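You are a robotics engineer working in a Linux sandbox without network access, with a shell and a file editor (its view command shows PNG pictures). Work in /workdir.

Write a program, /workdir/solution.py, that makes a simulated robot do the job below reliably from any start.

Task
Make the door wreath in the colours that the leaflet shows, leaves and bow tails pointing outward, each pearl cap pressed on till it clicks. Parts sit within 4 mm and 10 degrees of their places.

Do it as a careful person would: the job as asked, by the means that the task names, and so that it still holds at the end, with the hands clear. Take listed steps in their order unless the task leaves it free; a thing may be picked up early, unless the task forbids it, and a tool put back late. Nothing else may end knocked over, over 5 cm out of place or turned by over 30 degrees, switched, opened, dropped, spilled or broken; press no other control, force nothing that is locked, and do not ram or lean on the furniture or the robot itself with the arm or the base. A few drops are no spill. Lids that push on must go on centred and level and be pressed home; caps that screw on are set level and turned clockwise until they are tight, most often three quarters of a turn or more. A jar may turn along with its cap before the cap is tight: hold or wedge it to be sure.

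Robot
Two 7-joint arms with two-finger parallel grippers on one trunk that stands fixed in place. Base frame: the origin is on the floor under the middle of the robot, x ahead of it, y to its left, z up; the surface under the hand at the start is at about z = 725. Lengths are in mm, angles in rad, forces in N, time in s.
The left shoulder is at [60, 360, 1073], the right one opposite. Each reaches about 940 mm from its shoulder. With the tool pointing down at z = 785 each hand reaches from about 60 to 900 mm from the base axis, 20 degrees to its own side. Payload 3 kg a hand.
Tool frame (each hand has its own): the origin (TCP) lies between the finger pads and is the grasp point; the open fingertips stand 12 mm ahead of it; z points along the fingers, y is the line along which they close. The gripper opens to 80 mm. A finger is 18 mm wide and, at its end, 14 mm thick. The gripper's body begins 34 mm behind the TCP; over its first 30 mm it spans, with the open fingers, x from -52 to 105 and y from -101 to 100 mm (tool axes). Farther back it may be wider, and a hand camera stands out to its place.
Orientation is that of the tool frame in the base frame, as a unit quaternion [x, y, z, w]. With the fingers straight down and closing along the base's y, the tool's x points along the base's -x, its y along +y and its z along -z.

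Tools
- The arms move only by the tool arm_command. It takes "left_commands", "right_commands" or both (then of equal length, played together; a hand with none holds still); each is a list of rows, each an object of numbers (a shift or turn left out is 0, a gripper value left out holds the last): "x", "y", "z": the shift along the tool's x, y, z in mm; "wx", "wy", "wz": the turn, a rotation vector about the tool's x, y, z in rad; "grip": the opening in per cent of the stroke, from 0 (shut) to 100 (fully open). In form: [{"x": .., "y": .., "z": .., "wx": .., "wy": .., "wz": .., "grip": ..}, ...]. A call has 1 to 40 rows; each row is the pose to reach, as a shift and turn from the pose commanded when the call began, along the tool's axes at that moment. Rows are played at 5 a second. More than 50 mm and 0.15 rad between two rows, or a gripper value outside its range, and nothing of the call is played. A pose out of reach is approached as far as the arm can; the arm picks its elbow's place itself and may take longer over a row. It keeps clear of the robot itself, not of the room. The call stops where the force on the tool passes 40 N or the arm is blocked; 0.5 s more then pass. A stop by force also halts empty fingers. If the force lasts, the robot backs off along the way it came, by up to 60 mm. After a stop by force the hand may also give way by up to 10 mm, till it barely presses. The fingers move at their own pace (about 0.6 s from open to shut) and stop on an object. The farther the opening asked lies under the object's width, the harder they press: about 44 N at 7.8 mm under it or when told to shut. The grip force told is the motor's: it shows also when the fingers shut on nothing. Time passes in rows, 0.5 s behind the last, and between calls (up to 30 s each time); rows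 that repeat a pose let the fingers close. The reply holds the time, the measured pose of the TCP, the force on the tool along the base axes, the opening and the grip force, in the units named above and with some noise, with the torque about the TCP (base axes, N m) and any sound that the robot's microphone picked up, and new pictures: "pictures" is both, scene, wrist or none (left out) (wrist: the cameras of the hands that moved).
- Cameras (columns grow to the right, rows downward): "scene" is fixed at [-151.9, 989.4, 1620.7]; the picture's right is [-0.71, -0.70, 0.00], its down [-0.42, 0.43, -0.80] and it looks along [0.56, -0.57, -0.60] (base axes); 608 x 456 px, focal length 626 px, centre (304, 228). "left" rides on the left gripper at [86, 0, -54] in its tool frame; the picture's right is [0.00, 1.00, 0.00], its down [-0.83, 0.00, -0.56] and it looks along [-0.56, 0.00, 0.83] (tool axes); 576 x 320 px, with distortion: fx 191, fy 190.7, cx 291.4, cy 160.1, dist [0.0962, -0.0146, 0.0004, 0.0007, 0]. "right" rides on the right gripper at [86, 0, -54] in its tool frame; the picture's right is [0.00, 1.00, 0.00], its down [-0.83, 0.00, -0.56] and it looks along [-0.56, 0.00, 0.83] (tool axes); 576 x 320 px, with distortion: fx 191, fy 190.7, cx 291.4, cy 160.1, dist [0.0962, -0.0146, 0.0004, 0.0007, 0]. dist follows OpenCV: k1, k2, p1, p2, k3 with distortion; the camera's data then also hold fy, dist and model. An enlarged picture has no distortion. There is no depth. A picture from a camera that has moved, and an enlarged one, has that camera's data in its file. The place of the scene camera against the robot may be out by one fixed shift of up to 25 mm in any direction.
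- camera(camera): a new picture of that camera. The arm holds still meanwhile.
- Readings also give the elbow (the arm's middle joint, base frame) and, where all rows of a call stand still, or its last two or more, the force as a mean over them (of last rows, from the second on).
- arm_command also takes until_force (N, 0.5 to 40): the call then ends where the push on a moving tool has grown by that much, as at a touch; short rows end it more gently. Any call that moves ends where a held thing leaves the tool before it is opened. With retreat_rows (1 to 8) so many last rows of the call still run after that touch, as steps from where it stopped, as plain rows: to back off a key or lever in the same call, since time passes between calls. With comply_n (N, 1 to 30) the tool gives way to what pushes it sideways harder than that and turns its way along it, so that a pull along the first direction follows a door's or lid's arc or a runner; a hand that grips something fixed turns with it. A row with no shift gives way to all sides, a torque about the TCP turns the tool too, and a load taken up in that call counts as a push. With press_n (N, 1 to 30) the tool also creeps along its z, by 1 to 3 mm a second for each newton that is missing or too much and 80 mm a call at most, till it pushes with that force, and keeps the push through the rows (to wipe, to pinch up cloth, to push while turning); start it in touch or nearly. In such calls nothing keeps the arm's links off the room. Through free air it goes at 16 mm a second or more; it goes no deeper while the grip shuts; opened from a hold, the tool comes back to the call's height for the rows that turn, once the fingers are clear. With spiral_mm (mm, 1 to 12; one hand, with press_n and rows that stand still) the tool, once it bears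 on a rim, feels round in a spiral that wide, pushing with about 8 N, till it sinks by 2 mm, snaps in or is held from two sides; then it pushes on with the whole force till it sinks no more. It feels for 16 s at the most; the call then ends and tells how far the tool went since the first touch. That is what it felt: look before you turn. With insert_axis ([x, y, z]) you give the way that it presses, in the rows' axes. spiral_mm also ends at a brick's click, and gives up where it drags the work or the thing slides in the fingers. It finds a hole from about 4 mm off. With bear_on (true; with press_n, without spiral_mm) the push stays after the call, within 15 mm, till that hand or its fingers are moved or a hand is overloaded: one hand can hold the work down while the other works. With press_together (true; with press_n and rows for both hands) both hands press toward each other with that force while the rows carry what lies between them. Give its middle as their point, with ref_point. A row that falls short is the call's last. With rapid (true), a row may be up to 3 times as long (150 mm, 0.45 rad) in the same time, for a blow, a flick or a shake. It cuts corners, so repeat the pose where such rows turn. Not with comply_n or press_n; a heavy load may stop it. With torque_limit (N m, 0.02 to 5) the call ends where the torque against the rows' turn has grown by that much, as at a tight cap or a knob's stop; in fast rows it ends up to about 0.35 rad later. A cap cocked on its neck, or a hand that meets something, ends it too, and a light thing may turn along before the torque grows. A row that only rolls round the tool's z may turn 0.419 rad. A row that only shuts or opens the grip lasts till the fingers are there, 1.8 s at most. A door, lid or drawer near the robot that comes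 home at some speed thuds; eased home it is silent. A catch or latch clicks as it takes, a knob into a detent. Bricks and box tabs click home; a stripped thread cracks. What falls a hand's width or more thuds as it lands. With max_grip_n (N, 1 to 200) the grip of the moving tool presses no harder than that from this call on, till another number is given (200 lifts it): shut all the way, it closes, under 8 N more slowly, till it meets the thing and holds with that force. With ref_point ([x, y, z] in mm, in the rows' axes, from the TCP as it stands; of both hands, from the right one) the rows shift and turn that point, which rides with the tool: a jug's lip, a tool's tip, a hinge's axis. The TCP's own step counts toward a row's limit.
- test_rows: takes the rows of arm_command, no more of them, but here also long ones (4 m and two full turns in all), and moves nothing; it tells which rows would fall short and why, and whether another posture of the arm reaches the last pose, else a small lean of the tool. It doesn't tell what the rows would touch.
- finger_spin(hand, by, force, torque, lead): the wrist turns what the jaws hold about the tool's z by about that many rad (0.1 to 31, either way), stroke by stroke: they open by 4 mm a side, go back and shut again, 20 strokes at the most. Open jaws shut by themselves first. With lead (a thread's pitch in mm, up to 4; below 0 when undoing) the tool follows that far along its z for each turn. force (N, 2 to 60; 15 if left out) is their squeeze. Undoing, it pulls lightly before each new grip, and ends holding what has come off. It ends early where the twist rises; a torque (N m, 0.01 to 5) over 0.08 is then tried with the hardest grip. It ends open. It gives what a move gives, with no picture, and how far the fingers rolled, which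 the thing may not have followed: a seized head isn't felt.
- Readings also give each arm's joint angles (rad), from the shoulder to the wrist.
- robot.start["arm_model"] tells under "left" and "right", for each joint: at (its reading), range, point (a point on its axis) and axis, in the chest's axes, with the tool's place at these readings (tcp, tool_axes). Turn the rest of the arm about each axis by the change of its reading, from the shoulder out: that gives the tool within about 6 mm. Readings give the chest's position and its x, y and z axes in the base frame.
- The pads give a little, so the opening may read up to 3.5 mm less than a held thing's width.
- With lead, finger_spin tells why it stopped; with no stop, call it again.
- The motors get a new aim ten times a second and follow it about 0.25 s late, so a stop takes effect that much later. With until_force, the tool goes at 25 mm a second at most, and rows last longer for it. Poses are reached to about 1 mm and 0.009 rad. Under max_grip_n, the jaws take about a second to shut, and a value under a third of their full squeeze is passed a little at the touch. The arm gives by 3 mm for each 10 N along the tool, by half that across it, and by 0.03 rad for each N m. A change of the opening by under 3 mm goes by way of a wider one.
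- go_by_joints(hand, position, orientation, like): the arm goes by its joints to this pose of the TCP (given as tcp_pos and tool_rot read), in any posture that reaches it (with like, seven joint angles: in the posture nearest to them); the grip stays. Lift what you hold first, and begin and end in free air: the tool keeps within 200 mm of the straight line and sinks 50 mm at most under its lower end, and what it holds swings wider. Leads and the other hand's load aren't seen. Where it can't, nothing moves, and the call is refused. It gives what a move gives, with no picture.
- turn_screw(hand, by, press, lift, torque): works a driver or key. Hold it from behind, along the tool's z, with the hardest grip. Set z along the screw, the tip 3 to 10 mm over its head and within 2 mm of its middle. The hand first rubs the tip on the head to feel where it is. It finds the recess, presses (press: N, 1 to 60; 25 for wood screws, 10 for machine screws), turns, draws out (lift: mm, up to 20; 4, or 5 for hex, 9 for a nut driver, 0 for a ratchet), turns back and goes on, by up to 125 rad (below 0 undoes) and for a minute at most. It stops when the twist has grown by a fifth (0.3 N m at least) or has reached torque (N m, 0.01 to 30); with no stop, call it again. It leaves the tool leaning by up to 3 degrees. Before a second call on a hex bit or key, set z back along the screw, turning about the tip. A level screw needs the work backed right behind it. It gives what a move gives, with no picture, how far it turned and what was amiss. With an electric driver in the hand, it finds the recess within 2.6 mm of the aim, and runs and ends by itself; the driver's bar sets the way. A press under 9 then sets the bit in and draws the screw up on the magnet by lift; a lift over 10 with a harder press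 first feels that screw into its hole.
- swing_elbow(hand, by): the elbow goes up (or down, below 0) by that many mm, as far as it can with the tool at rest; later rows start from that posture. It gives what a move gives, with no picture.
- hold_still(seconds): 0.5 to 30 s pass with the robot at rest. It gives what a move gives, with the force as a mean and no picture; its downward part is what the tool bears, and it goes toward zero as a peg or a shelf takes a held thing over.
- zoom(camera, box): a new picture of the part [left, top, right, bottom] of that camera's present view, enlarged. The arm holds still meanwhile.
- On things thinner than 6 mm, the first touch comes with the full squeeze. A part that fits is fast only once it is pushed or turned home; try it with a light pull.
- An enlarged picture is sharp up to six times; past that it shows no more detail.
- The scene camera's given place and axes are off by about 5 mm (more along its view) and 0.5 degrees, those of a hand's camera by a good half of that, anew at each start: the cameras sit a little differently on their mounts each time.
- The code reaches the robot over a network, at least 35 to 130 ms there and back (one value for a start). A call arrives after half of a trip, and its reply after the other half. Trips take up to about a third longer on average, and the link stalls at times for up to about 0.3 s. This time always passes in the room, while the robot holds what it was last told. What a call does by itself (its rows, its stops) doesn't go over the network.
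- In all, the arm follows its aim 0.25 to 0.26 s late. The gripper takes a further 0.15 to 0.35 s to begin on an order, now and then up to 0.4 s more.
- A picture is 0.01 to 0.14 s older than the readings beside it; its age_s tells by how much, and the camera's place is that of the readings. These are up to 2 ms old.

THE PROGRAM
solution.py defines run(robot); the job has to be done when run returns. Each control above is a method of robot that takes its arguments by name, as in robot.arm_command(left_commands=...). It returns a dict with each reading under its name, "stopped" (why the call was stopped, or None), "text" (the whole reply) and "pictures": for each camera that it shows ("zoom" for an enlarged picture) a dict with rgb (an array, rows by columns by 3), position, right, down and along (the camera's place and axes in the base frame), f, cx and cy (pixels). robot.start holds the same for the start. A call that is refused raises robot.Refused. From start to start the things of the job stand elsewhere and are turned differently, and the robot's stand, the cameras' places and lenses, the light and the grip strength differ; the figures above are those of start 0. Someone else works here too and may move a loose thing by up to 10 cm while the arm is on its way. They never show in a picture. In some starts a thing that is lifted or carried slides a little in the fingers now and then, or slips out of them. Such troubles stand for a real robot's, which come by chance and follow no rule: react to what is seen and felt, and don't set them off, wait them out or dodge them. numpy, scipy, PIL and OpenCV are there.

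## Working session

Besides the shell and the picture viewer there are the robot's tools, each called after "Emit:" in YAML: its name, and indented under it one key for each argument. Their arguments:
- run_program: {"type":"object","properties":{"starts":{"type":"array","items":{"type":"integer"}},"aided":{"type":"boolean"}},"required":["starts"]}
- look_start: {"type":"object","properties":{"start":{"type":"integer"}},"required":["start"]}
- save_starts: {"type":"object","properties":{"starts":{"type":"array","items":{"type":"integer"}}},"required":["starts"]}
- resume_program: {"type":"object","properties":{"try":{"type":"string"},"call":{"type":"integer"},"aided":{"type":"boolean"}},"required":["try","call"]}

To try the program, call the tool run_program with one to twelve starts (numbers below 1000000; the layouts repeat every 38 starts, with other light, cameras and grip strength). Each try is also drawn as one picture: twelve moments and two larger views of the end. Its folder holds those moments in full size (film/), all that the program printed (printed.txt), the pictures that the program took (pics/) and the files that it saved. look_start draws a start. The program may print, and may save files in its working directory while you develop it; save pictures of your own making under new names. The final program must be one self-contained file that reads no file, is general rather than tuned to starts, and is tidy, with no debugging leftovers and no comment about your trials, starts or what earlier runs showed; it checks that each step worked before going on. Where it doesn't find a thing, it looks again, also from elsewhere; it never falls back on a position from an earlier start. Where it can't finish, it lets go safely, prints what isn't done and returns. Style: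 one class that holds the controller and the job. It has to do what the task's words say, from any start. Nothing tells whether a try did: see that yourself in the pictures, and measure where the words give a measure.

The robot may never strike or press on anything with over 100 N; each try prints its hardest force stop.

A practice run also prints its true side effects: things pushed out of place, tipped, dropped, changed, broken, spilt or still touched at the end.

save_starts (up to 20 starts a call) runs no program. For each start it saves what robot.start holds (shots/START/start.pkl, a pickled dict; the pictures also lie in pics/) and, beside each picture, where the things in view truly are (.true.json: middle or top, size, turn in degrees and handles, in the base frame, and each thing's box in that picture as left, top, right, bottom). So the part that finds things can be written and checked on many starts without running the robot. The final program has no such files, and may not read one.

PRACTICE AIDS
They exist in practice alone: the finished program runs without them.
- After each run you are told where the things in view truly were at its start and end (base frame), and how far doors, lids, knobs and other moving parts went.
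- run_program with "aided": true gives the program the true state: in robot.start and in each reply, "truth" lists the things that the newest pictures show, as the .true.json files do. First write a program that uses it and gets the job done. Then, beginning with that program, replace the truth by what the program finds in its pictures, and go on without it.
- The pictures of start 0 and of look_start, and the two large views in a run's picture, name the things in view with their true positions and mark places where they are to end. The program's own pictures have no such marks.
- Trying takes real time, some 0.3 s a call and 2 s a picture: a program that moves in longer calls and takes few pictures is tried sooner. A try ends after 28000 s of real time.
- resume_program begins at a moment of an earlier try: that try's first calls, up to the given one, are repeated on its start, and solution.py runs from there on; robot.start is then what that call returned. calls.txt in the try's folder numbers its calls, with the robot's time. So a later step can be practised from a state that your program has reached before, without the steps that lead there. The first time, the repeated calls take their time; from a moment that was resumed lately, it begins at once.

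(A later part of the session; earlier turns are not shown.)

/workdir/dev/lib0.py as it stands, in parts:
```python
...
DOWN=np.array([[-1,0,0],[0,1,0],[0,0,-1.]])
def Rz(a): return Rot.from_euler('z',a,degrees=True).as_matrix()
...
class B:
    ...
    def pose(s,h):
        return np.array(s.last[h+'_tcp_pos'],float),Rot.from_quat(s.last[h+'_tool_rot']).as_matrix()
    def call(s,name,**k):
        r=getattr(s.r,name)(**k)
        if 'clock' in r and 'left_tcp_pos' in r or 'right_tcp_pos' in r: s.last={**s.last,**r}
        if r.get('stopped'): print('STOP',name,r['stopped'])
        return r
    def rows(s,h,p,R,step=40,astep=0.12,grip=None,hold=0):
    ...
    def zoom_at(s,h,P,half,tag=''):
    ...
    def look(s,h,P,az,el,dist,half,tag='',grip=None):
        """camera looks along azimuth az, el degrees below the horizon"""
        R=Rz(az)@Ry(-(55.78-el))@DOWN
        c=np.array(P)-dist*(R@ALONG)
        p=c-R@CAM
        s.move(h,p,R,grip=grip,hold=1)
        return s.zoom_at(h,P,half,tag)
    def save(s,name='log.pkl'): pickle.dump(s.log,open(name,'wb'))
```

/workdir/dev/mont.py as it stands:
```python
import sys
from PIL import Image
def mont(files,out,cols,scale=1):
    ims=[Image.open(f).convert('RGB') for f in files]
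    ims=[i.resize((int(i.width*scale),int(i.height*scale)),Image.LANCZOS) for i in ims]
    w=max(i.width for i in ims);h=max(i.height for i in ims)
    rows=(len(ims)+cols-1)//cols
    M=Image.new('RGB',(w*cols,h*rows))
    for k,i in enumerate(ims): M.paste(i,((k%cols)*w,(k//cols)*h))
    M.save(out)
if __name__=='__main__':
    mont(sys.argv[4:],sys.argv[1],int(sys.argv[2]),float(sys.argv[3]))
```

```bash
cd /workdir; cut -c1-150 runs/004_start3/printed.txt | head -30; ls runs/004_start3; python3 dev/mont.py dev/m1.png 3 1 runs/004_start3/pics/*zoom*.png
```

```text
/workdir/runs/004_start3 ['.link', 'solution.py', 'printed.txt', 'pics']
short right [ 421.5 -106.   840.5] [48.  47.6 -0.7] [ -0.1  -0.1 -58.5] clock: 22.5 | left_tcp_pos: [621.4, 266.2, 1054.3] | left_tool_rot: [0.0, 1.0,
short right [ 534.7 -106.   857. ] [-65.9  47.5 -17.6] [-27.9 -50.1 -53.7] clock: 23.4 | left_tcp_pos: [621.3, 266.4, 1054.5] | left_tool_rot: [-0.001
short right [ 494.  -178.5  840.5] [-25.2 120.   -1.1] [ 1.000e-01 -1.000e-01 -1.484e+02] clock: 24.2 | left_tcp_pos: [621.3, 266.4, 1054.5] | left_to
short right [ 567.5 -193.   848.5] [67.4 67.3  0.9] [  0.1   0.  -83.8] clock: 27.1 | left_tcp_pos: [621.3, 266.3, 1054.5] | left_tool_rot: [-0.001, 1
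short right [ 680.7 -193.   865. ] [-45.9  67.5 -15.6] [-39.9 -44.5 -76.8] clock: 27.9 | left_tcp_pos: [621.3, 266.3, 1054.5] | left_tool_rot: [-0.001
short right [ 640.  -265.5  848.5] [ -5.2 140.    0.9] [ 0.000e+00  1.000e-01 -1.738e+02] clock: 28.8 | left_tcp_pos: [621.3, 266.3, 1054.5] | left_to
short right [ 500 -300  950] [ 134.8  174.5 -100.6] [-15.1 -16.9 -82.8] clock: 29.6 | left_tcp_pos: [621.3, 266.3, 1054.5] | left_tool_rot: [-0.001, 1
short left [312.1 265.  826.8] [14.8  2.1  9.2] [0.  1.2 0. ] clock: 34.5 | left_tcp_pos: [326.9, 267.1, 836.0] | left_tool_rot: [0.0, 0.977, 0.0, 0.2
short left [433.7 265.  850. ] [ 1.7 -2.4  2.2] [ 0.2 -0.1 -0.2] clock: 37.1 | left_tcp_pos: [435.4, 262.6, 852.2] | left_tool_rot: [0.001, 0.956, 0.0
clock: 43.0
left_tcp_pos: [501.3, 265.5, 850.8]
left_tool_rot: [-0.001, 0.957, -0.001, -0.292]
left_contact_force: [-0.6, -0.6, 0.0]
left_moment: [0.05, 0.0, -0.02]
left_grip_width: 79.8
left_gripper_force: 0.0
left_joint angles: [1.129, 0.709, -1.016, 2.075, 0.621, 1.401, -0.293]
left_elbow: [224.7, 172.5, 1286.1]
right_tcp_pos: [634.7, -125.4, 849.6]
right_tool_rot: [0.657, 0.732, -0.12, 0.134]
right_contact_force: [0.3, -0.4, 0.6]
right_moment: [0.01, 0.01, 0.02]
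right_grip_width: 79.8
right_gripper_force: 0.0
right_joint angles: [-0.52, 1.299, 1.367, 1.737, -1.506, 1.648, -3.644]
right_elbow: [368.6, -442.2, 1143.1]
left joints allow a turn about the tool's z of: [3.665, -2.618]
chest position: [0.1, -0.2, 1073.2]
chest axes: [[1.0, 0.0, 0.0], [0.0, 1.0, 0.0003], [0.0, -0.0003, 1.0]]
calls.txt
film
film.png
log.pkl
pics
printed.txt
solution.py
```

View /workdir/dev/m1.png

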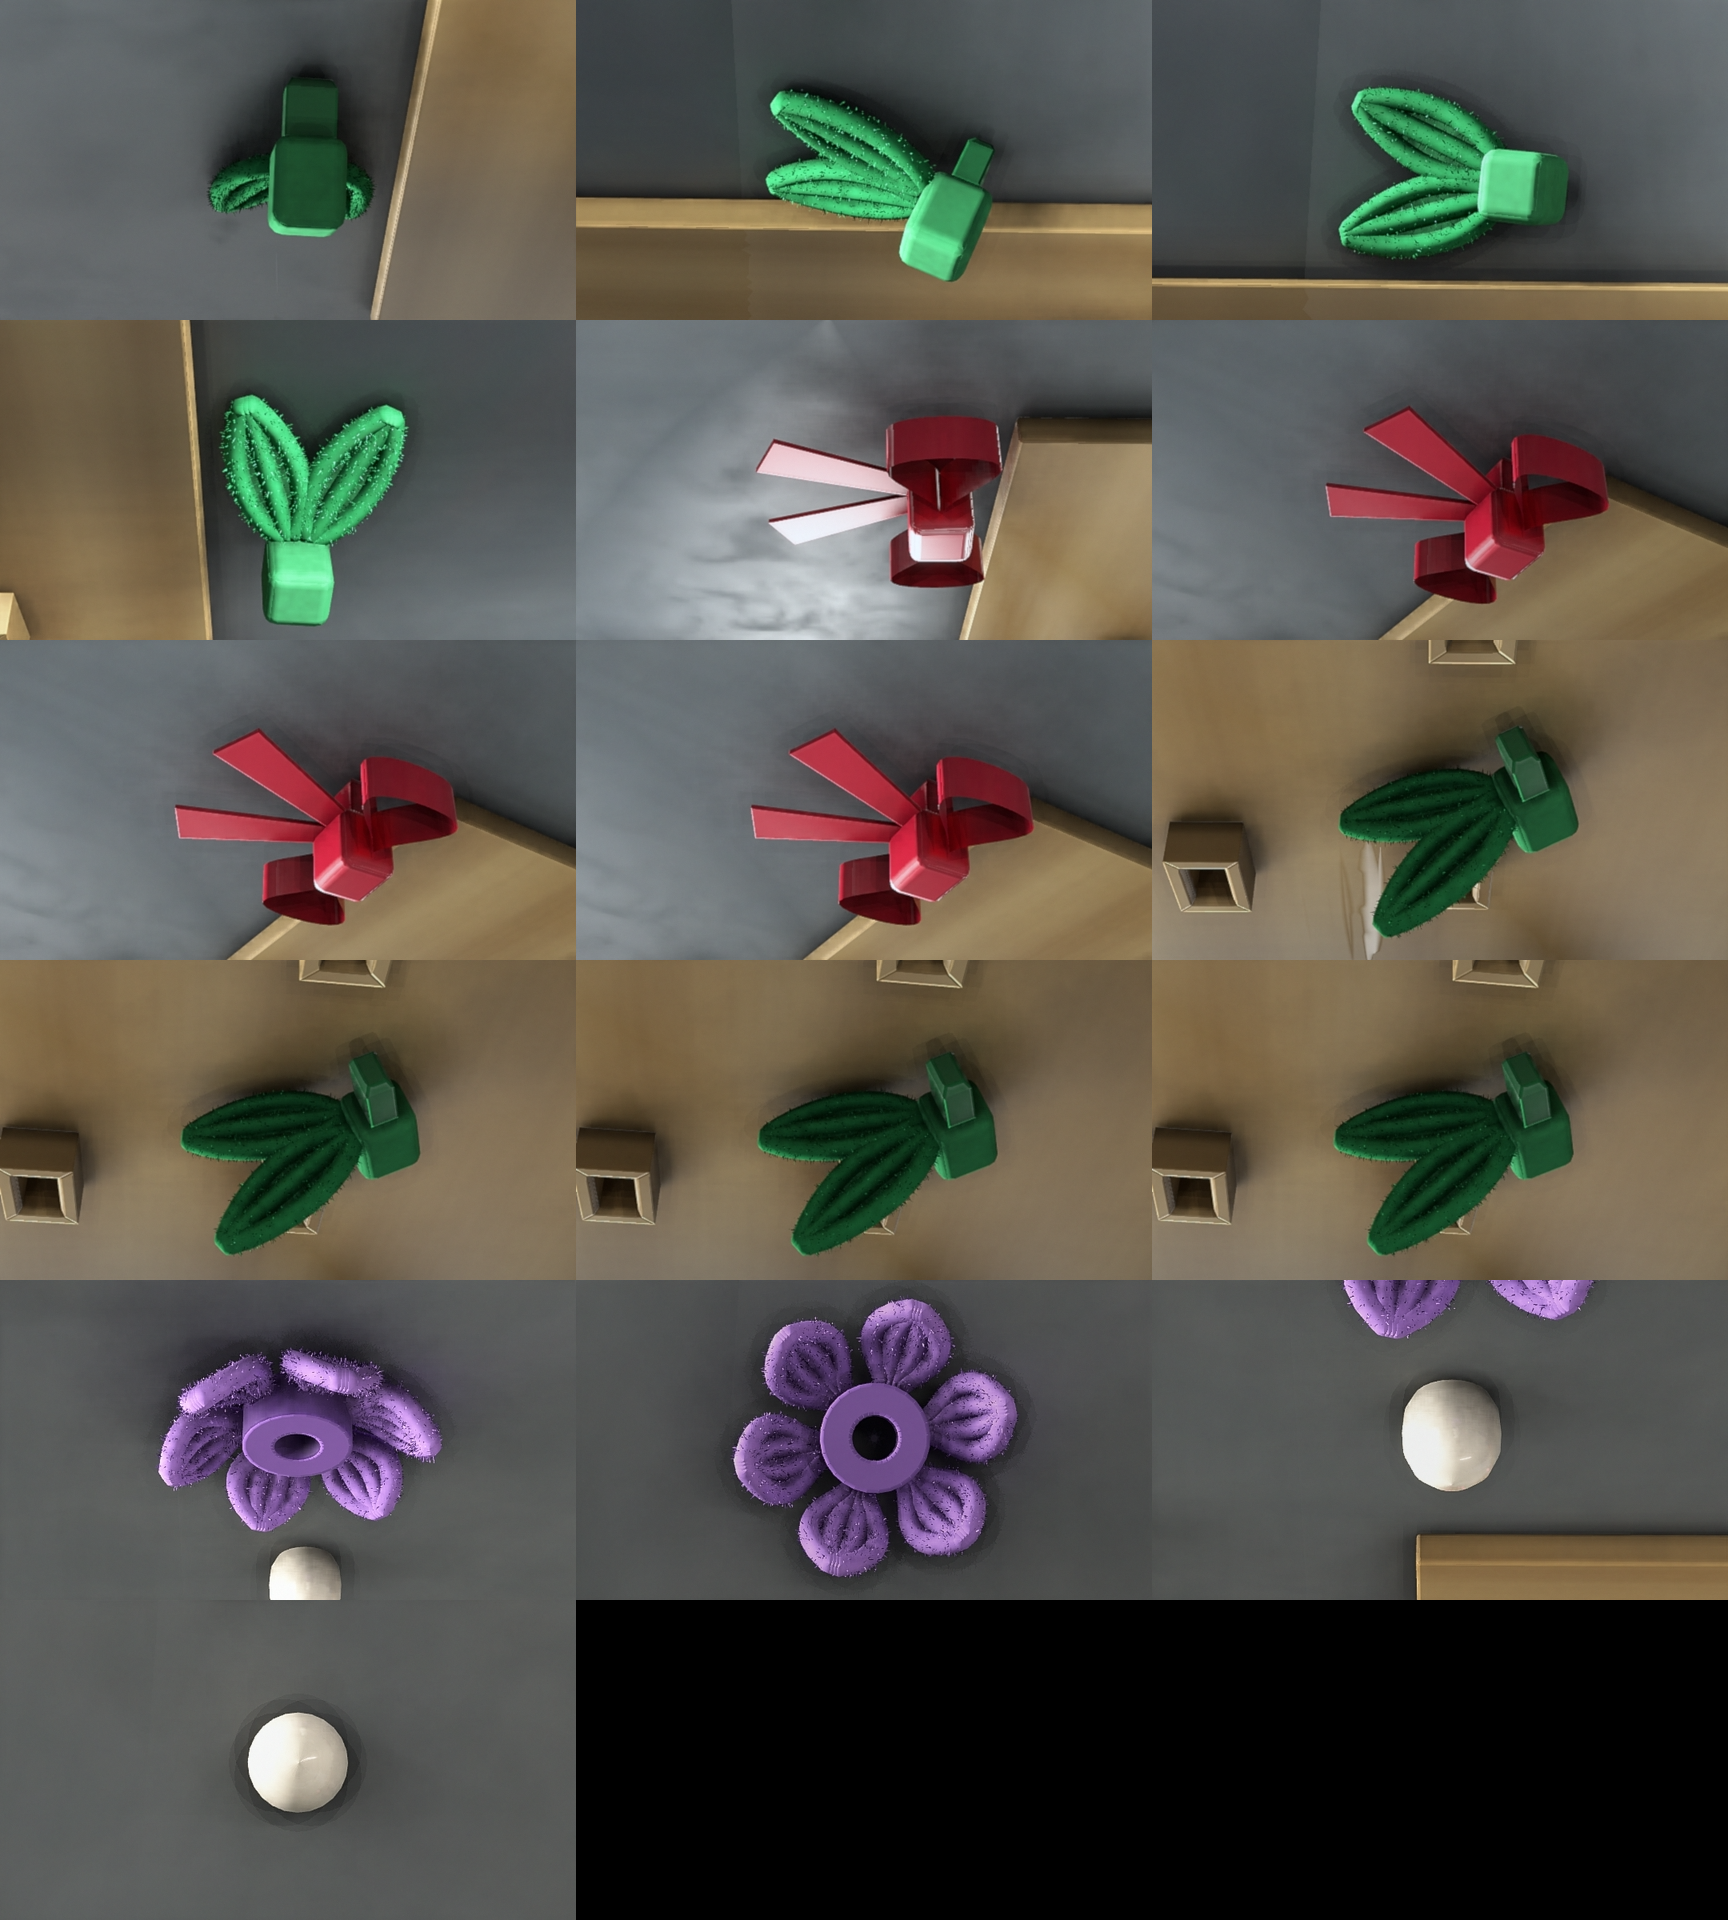

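```bash
cd /workdir; cat > dev/kin0.py <<'E'
import numpy as np, pickle
from scipy.spatial.transform import Rotation as Rot
s=pickle.load(open('shots/3/start.pkl','rb'))
def fk(m,q):
    R=np.eye(3);t=np.zeros(3)
    for a,p,d in zip(m['axis'],m['point'],np.array(q)-m['at']):
        a=np.array(a)/np.linalg.norm(a);p=np.array(p)
        Ri=Rot.from_rotvec(a*d).as_matrix()
        t=t+R@(p-Ri@p);R=R@Ri
    return R@m['tcp']+t+s['chest position'],R@np.array(m['tool_axes']).T
for h,q in (('left',[1.129, 0.709, -1.016, 2.075, 0.621, 1.401, -0.293]),('right',[-0.52, 1.299, 1.367, 1.737, -1.506, 1.648, -3.644])):
    p,R=fk(s['arm_model'][h],q);print(p,Rot.from_matrix(R).as_quat())
    m=s['arm_model'][h]
    p,R=fk(m,np.zeros(7));print(p,R.round(3))
    R=np.eye(3);t=np.zeros(3)
    for a,p,d in zip(m['axis'],m['point'],-np.array(m['at'])):
        a=np.array(a);p=np.array(p);print((R@p+t).round(1),(R@a).round(3))
        Ri=Rot.from_rotvec(a*d).as_matrix()
        t=t+R@(p-Ri@p);R=R@Ri
E
python3 dev/kin0.py
```

```text
[501.7091739  266.63446178 851.0349257 ] [-0.00134404  0.95654719 -0.00113057 -0.29157228]
[ -28.04020023  360.01904061 1980.2449109 ] [[ 1. -0. -0.]
 [ 0.  1. -0.]
 [ 0.  0.  1.]]
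[ 60. 360.   0.] [ 0.  0. -1.]
[ 60. 360.   0.] [0. 1. 0.]
[ 60. 360. 316.] [ 0. -0. -1.]
[142.5 360.  316. ] [-0.  1.  0.]
[ 59.9 360.  700.1] [ 0.  0. -1.]
[ 59.9 360.  700.1] [-0.  1.  0.]
[-28.1 360.  807. ] [ 0.  0. -1.]
[ 634.94766018 -125.67178423  849.3598276 ] [ 0.65769067  0.73149884 -0.12005949  0.13393337]
[ -27.72994665 -359.92857605 1980.22012294] [[ 1.  0.  0.]
 [-0.  1.  0.]
 [-0. -0.  1.]]
[  60. -360.    0.] [0. 0. 1.]
[  60. -360.    0.] [-0.  1.  0.]
[  60.1 -360.   316. ] [-0.  0.  1.]
[ 142.5 -360.   316. ] [ 0.  1. -0.]
[  60.1 -359.9  700. ] [-0.  0.  1.]
[  60.1 -359.9  700. ] [-0.  1. -0.]
[ -27.9 -359.9  807. ] [0. 0. 1.]
```

```bash
cd /workdir; cat >> dev/lib0.py <<'E'
def split(R):
    """R = tilt * Rz(az) * DOWN ; returns az (deg), tilt rotvec"""
    z=-R[:,2]; ax=np.cross([0,0,1],z); s=np.linalg.norm(ax)
    t=ax/s*np.arctan2(s,z[2]) if s>1e-9 else np.zeros(3)
    M=Rot.from_rotvec(-t).as_matrix()@R@DOWN
    return np.degrees(np.arctan2(M[1,0],M[0,0])),t
def unwrap(h,p,az):
    sg=1 if h=='left' else -1
    head=np.degrees(np.arctan2(p[1]-360*sg,p[0]-60)); mid=head-45*sg
    return mid+(az-mid+180)%360-180
def rows2(s,h,p,R,step=40,astep=0.12,grip=None,hold=0):
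    p0,R0=s.pose(h); p=np.array(p,float)
    a0,t0=split(R0); a1,t1=split(R); a0=unwrap(h,p0,a0); a1=unwrap(h,p,a1)
    n=int(max(1,np.ceil(np.linalg.norm(p-p0)/step),np.ceil((abs(np.radians(a1-a0))+np.linalg.norm(t1-t0))/astep)))
    out=[]
    for i in list(range(1,n+1))+[n]*hold:
        t=i/n
        out.append((p0+(p-p0)*t,Rot.from_rotvec(t0+(t1-t0)*t).as_matrix()@Rz(a0+(a1-a0)*t)@DOWN))
    return out
def play(s,h,poses,grip=None,**k):
    while poses:
        p0,R0=s.pose(h); rows=[]
        for p,R in poses[:40]:
            w=Rot.from_matrix(R0.T@R).as_rotvec()
            if np.linalg.norm(w)>2.9: break
            r=dict(zip(('x','y','z','wx','wy','wz'),map(float,np.r_[R0.T@(p-p0),w])))
            if grip is not None: r['grip']=float(grip)
            rows.append(r)
        poses=poses[len(rows):]
        r=s.call('arm_command',**{h+'_commands':rows},**k)
        if r['stopped']: break
    return r
def move(s,h,p,R,step=40,astep=0.12,grip=None,hold=0,**k):
    r=play(s,h,rows2(s,h,p,R,step,astep,grip,hold),grip,**k)
    p1,R1=s.pose(h)
    e=p1-np.array(p); a=np.degrees(Rot.from_matrix(R1@R.T).as_rotvec())
    print('move',h,np.round(p,1),e.round(1),a.round(1),s.last[h+'_joint angles'],r['clock'])
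    return r
B.move=move
E
cat dev/lib0.py - > solution.py <<'E'
def run(robot):
    b=B(robot)
    C=np.array([658,31,740.])
    print(robot.test_rows(left_commands=[dict(x=-500,z=200)])['text'])
    print(robot.test_rows(left_commands=[dict(wz=3.0),dict(wz=-1.0,x=-100)]))
    for h,sg in (('left',1),('right',-1)):
        o='right' if h=='left' else 'left'
        b.move(o,(450,-sg*400,1000),DOWN)
        for az,el,d in ((0,90,300),(0,56,330),(-45,56,330),(-90,56,330),(-135,65,330),(-170,70,330),(45,56,330),(80,70,330)):
            b.look(h,C,sg*az,el,d,135,'ring')
        for az,el,d in ((0,30,300),(-60,30,300)):
            for P in ((0,0,0),(-97,0,0)):
                b.look(h,C+Rz(sg*az)@np.array(P),sg*az,el,230 if P[0] else d,40 if P[0] else 100,'ringlow')
        if h=='left':
            b.look(h,(870,60,800),0,25,300,130,'leaflet')
            b.zoom_at(h,(880,-50,770),40,'leaflet')
            b.zoom_at(h,(880,110,770),40,'leaflet')
    b.save()
E
```

```text
(no output)
```

Emit:
run_program:
  starts: [13]

```text
start 13: the program ran to its end; ended at 79 s after 58 calls; force stops 0; side effects: none; picture: runs/005_start13/film.png
truly, at the start (base frame, mm): wreath ring middle [658.0, 31.0, 741.0], turned -90.0 degrees; pink blossom middle [778.0, 373.0, 741.0], turned -165.0 degrees; leaf sprig middle [444.0, -95.0, 733.0], turned 33.0 degrees; yellow blossom middle [691.0, 351.0, 741.0], turned 7.0 degrees; leaf sprig middle [767.0, -439.0, 740.0], turned 32.0 degrees; purple blossom middle [693.0, 251.0, 741.0], turned -178.0 degrees; leaf sprig middle [632.0, -259.0, 748.0], turned -90.0 degrees; purple blossom middle [368.0, 416.0, 733.0], turned -64.0 degrees; leaf sprig middle [620.0, -132.0, 740.0], turned 150.0 degrees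; yellow blossom middle [460.0, 473.0, 733.0], turned -109.0 degrees; leaf sprig middle [647.0, -373.0, 741.0], turned 128.0 degrees; pink blossom middle [395.0, 123.0, 733.0], turned -74.0 degrees; leaf sprig middle [818.0, -291.0, 740.0], turned 84.0 degrees; ribbon bow middle [576.0, -268.0, 748.0], turned -77.0 degrees; pearl cap middle [364.0, 211.0, 734.0], turned 52.0 degrees; pearl cap middle [676.0, 439.0, 742.0], turned 73.0 degrees
truly, at the end (base frame, mm): wreath ring middle [658.0, 31.0, 741.0], turned -90.0 degrees; pink blossom middle [778.0, 373.0, 741.0], turned -165.0 degrees; leaf sprig middle [444.0, -95.0, 733.0], turned 33.0 degrees; yellow blossom middle [691.0, 351.0, 741.0], turned 7.0 degrees; purple blossom middle [693.0, 251.0, 741.0], turned -178.0 degrees; leaf sprig middle [632.0, -259.0, 748.0], turned -90.0 degrees; purple blossom middle [368.0, 416.0, 733.0], turned -64.0 degrees; leaf sprig middle [620.0, -132.0, 740.0], turned 150.0 degrees; yellow blossom middle [460.0, 473.0, 733.0], turned -109.0 degrees; pink blossom middle [395.0, 123.0, 733.0], turned -74.0 degrees; leaf sprig middle [818.0, -291.0, 740.0], turned 84.0 degrees; ribbon bow middle [576.0, -268.0, 748.0], turned -77.0 degrees; pearl cap middle [364.0, 211.0, 734.0], turned 52.0 degrees; pearl cap middle [676.0, 439.0, 742.0], turned 73.0 degrees; pearl cap middle [789.0, 530.0, 734.0], turned -175.0 degrees; pearl cap middle [421.0, 183.0, 734.0], turned -175.0 degrees
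6] [ 1.   1.7 -1.1] [ 0.   0.2 -0.1] [0.12, 0.557, 0.44, 1.639, -0.508, 0.852, -2.18] 16.6
move left [588.2 -38.8 959.3] [ 1.5 -1.4 -1.2] [0.  0.2 0. ] [0.665, 0.463, -0.023, 1.721, 0.019, 0.96, 1.421] 25.0
move left [650.6 -11.1 976.6] [ 0.6  0.2 -1.2] [-0.   0.3 -0. ] [0.552, 0.51, -0.047, 1.627, 0.321, 0.951, 1.73] 27.4
move left [499.1  31.  878.8] [-2.6  1.6 -0.3] [-0.1 -0.3  0.1] [0.99, 0.271, -0.386, 2.388, -0.906, 0.209, 1.504] 31.6
move left [462.7  31.  843.8] [ 1.1 -1.9  1.3] [0.1 0.1 0. ] [1.082, 0.326, -0.447, 2.414, -1.059, 0.161, 1.709] 32.8
move left [578.6 168.6 878.8] [0.5 0.9 0.3] [-0.2  0.   0. ] [-0.819, 0.588, 1.011, 2.389, -0.63, 0.187, -0.401] 36.2
move left [560.4 200.1 843.8] [ 1.2  0.8 -0.6] [-0.2  0.   0. ] [-0.806, 0.607, 0.895, 2.447, -0.688, 0.091, -0.428] 37.4
move left [699.6  60.  924.4] [-0.1 -1.  -1.8] [ 0.4 -0.3 -0.2] [0.473, 0.511, -0.054, 1.899, -0.703, 0.304, 1.058] 40.8
move left [ 450  400 1000] [-1.  -1.1  5.1] [-0.1  0.2  0. ] [-0.028, -0.389, -0.073, 2.66, -0.035, 0.874, -0.075] 43.8
move right [698.7  31.  947. ] [-29.1 -50.5   7.6] [ 0.1 -4.   0.1] [0.377, 1.171, 0.202, 0.489, 0.065, 1.96, 0.51] 47.3
move right [559.2  31.  959.3] [ 0.4 -0.7  1.7] [-0.2  0.   0.1] [0.475, 0.382, 0.206, 1.852, -0.096, 0.923, 0.723] 49.4
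move right [588.2 -38.8 959.3] [ 0.2 -1.9 -4. ] [-0.1 -0.1 -0.1] [0.281, 0.347, 0.281, 1.927, -0.126, 0.887, -0.155] 51.6
move right [658.  -67.8 959.3] [-1.   1.1  1.6] [ 0.1  0.2 -0. ] [0.143, 0.492, 0.363, 1.707, -0.204, 0.986, -0.99] 53.8
move right [702.7 -13.7 972. ] [ 1.2 -1.4 -1.9] [ 0.4 -0.  -0.3] [0.22, 0.682, 0.41, 1.401, -0.459, 1.101, -1.599] 56.2
move right [700.1  23.6 976.6] [-0.1  1.5 -0. ] [-0.4 -0.   0.4] [0.197, 0.677, 0.494, 1.456, -0.59, 0.963, -2.087] 58.4
move right [588.2 100.8 959.3] [0.1 0.8 0.7] [ 0.1 -0.  -0. ] [0.712, 0.576, 0.005, 1.534, 0.003, 1.031, 1.503] 66.6
move right [650.6  73.1 976.6] [-1.1 -1.  -0.7] [-0.2  0.1 -0.1] [0.602, 0.606, -0.019, 1.471, 0.283, 0.984, 1.838] 69.0
move right [499.1  31.  878.8] [-0.3  0.5 -2.4] [0.4 0.1 0.2] [1.002, 0.358, -0.288, 2.248, -0.759, 0.281, 1.452] 73.2
move right [462.7  31.  843.8] [ 2.2 -0.2  3.2] [-0.3  0.   0.2] [1.096, 0.389, -0.349, 2.295, -0.878, 0.243, 1.62] 74.4
move right [ 578.6 -106.6  878.8] [-1.  -0.7 -2.5] [-0.1  0.  -0.4] [-0.539, 0.546, 0.866, 2.335, -0.555, 0.141, -0.319] 77.8
move right [ 560.4 -138.1  843.8] [ 0.4 -0.9  2.6] [ 0.3 -0.4  0.1] [-0.555, 0.562, 0.792, 2.409, -0.604, 0.042, -0.353] 79.0
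```

```bash
cd /workdir; cut -c1-400 runs/005_start13/printed.txt | head -14; ls runs/005_start13/pics/*zoom*.png | head -15 | xargs python3 dev/mont.py dev/m1.png 3 1
```

```text
left hand would fall short: row 1 (row 1: the arm is stretched; short by 298.0 mm and 0.0 rad; no clear posture reaches the last pose from here)
{'stopped': None, 'text': 'every row is in reach', 'every row is in reach': '', 'pictures': {}}
move right [ 450 -400 1000] [-0.5  1.6 -0.7] [ 0.  -0.2  0.1] [-0.031, -0.38, -0.068, 2.67, -0.031, 0.848, -0.077] 1.5
move left [698.7  31.  947. ] [-7.1 38.1 15.9] [-0.  -4.7 -0.1] [0.328, 1.168, 0.148, 0.463, 0.072, 1.991, 0.431] 4.5
move left [559.2  31.  959.3] [-3.   0.6 -0.1] [-0.1  0.2  0.1] [0.422, 0.274, 0.168, 2.012, -0.051, 0.866, 0.621] 7.5
move left [588.2 100.8 959.3] [ 0.6 -3.1  0.2] [ 0.1 -0.  -0.2] [0.255, 0.262, 0.215, 2.033, -0.079, 0.859, -0.276] 9.8
move left [658.  129.8 959.3] [ 0.5 -1.2  0.1] [-0.1 -0.  -0. ] [0.115, 0.41, 0.281, 1.822, -0.143, 0.929, -1.112] 12.0
move left [702.7  75.7 972. ] [-0.3 -0.7  1.9] [ 0.1 -0.2  0.2] [0.171, 0.564, 0.344, 1.567, -0.398, 1.018, -1.686] 14.4
move left [700.1  38.4 976.6] [ 1.   1.7 -1.1] [ 0.   0.2 -0.1] [0.12, 0.557, 0.44, 1.639, -0.508, 0.852, -2.18] 16.6
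move left [588.2 -38.8 959.3] [ 1.5 -1.4 -1.2] [0.  0.2 0. ] [0.665, 0.463, -0.023, 1.721, 0.019, 0.96, 1.421] 25.0
move left [650.6 -11.1 976.6] [ 0.6  0.2 -1.2] [-0.   0.3 -0. ] [0.552, 0.51, -0.047, 1.627, 0.321, 0.951, 1.73] 27.4
move left [499.1  31.  878.8] [-2.6  1.6 -0.3] [-0.1 -0.3  0.1] [0.99, 0.271, -0.386, 2.388, -0.906, 0.209, 1.504] 31.6
move left [462.7  31.  843.8] [ 1.1 -1.9  1.3] [0.1 0.1 0. ] [1.082, 0.326, -0.447, 2.414, -1.059, 0.161, 1.709] 32.8
move left [578.6 168.6 878.8] [0.5 0.9 0.3] [-0.2  0.   0. ] [-0.819, 0.588, 1.011, 2.389, -0.63, 0.187, -0.401] 36.2
```

View /workdir/dev/m1.png

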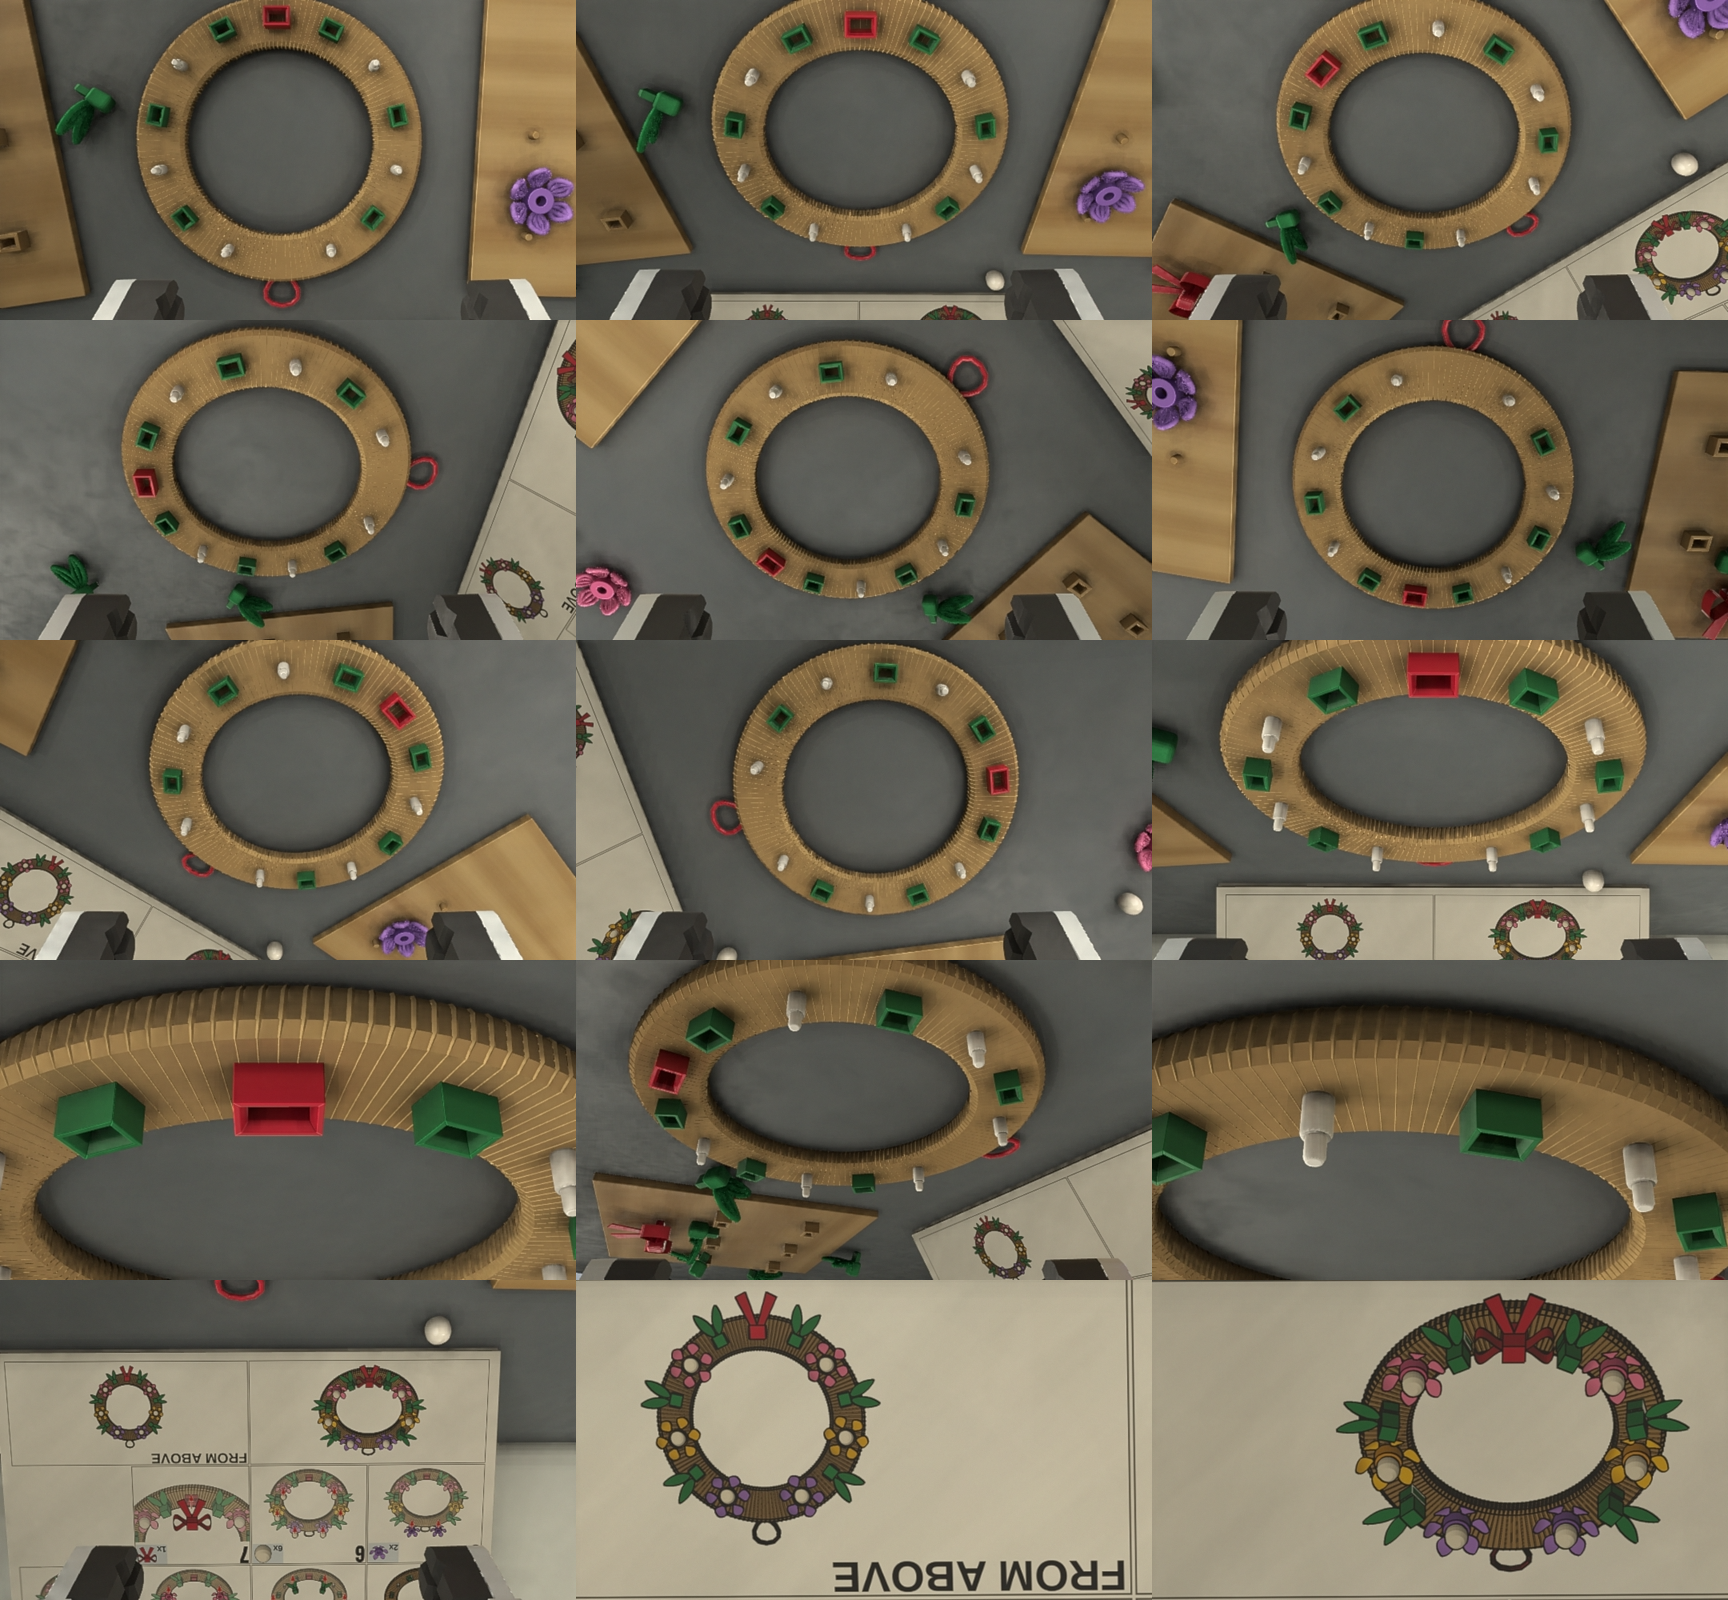

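```bash
cd /workdir; python3 - <<'E'
import pickle,numpy as np,cv2
L=pickle.load(open('runs/005_start13/log.pkl','rb'))
for l in L[:3]+L[12:15]:
    print({k:v for k,v in l['pic'].items() if k!='rgb'},np.round(l['box'],1), (l['R'].T@(l['pic']['position']-l['p'])).round(2),(l['R'].T@l['pic']['along']).round(4),(l['R'].T@l['pic']['right']).round(4))
for l in L[16:19]:
    print( (l['R'].T@(l['pic']['position']-l['p'])).round(2),(l['R'].T@l['pic']['along']).round(4),(l['R'].T@l['pic']['right']).round(4))
a=L[13]['pic']['rgb'][0:290,40:330];b=L[14]['pic']['rgb'][0:300,170:550]
a=cv2.resize(a,None,fx=3,fy=3,interpolation=cv2.INTER_CUBIC);b=cv2.resize(b,None,fx=2.9,fy=2.9,interpolation=cv2.INTER_CUBIC)
cv2.imwrite('dev/m1.png',np.hstack([a,b[:a.shape[0]]])[::-1,::-1,::-1])
E
```

```text
{'position': array([ 642.2,   69.4, 1053. ]), 'right': array([ 2.4e-03,  1.0e+00, -5.0e-04]), 'down': array([ 0.9967, -0.0024,  0.0809]), 'along': array([ 8.090e-02, -6.000e-04, -9.967e-01]), 'f': 376.6, 'cx': 328.8, 'cy': 172.7, 'age_s': 0.046} [119.6  70.8 416.6 235.9] [ 87.41   0.16 -54.02] [-5.619e-01  1.000e-04  8.272e-01] [-4.e-04  1.e+00 -2.e-04]
{'position': array([ 469.8,   31.6, 1014.5]), 'right': array([-0.0018,  1.    , -0.0028]), 'down': array([0.8324, 0.0031, 0.554 ]), 'along': array([ 0.5541, -0.0013, -0.8324]), 'f': 398.8, 'cx': 288.6, 'cy': 156.1, 'age_s': 0.048} [151.3  84.3 431.1 239.7] [ 8.684e+01  6.000e-02 -5.461e+01] [-5.607e-01 -8.000e-04  8.279e-01] [-2.e-04  1.e+00  8.e-04]
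{'position': array([ 527.3,  158.7, 1014.7]), 'right': array([7.100e-01, 7.042e-01, 6.000e-04]), 'down': array([ 0.5839, -0.5892,  0.5586]), 'along': array([ 0.3937, -0.3962, -0.8294]), 'f': 395.1, 'cx': 286.5, 'cy': 162.5, 'age_s': 0.03} [151.2  80.4 433.5 237.3] [ 86.91  -0.5  -54.75] [-0.5629 -0.0018  0.8265] [-0.001   1.      0.0016]
{'position': array([596.9,  59.9, 924.8]), 'right': array([0.0049, 1.    , 0.0062]), 'down': array([ 0.4186, -0.0077,  0.9081]), 'along': array([ 0.9081, -0.0019, -0.4186]), 'f': 374.1, 'cx': 287.3, 'cy': 159.6, 'age_s': 0.029} [142.5  77.3 441.3 243.3] [ 86.72   0.49 -54.88] [-0.5613 -0.0012  0.8275] [-0.      1.      0.0014]
{'position': array([596.9,  59.9, 924.8]), 'right': array([0.0051, 1.    , 0.0063]), 'down': array([ 0.4186, -0.0078,  0.9081]), 'along': array([ 0.9081, -0.0021, -0.4186]), 'f': 1149.0, 'cx': 674.1, 'cy': 238.8, 'age_s': 0.046} [177.5 120.3 273.5 173.6] [ 86.72   0.49 -54.88] [-0.5613 -0.0014  0.8275] [-2.0e-04  1.0e+00  1.4e-03]
{'position': array([596.9,  59.9, 924.7]), 'right': array([0.0053, 1.    , 0.0063]), 'down': array([ 0.4186, -0.0079,  0.9081]), 'along': array([ 0.9081, -0.0022, -0.4186]), 'f': 1149.0, 'cx': 110.1, 'cy': 242.9, 'age_s': 0.039} [273.6 119.6 369.6 172.9] [ 86.77   0.49 -54.8 ] [-0.5613 -0.0015  0.8275] [-4.0e-04  1.0e+00  1.5e-03]
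[ 85.92   0.85 -54.16] [-5.614e-01 -8.000e-04  8.276e-01] [-0.0013  1.     -0.    ]
[ 85.25   0.79 -54.11] [-5.606e-01 -3.000e-04  8.281e-01] [-1.5e-03  1.0e+00 -6.0e-04]
[ 84.85  -0.25 -54.06] [-0.5606  0.0012  0.828 ] [-0.0013  1.     -0.0024]
```

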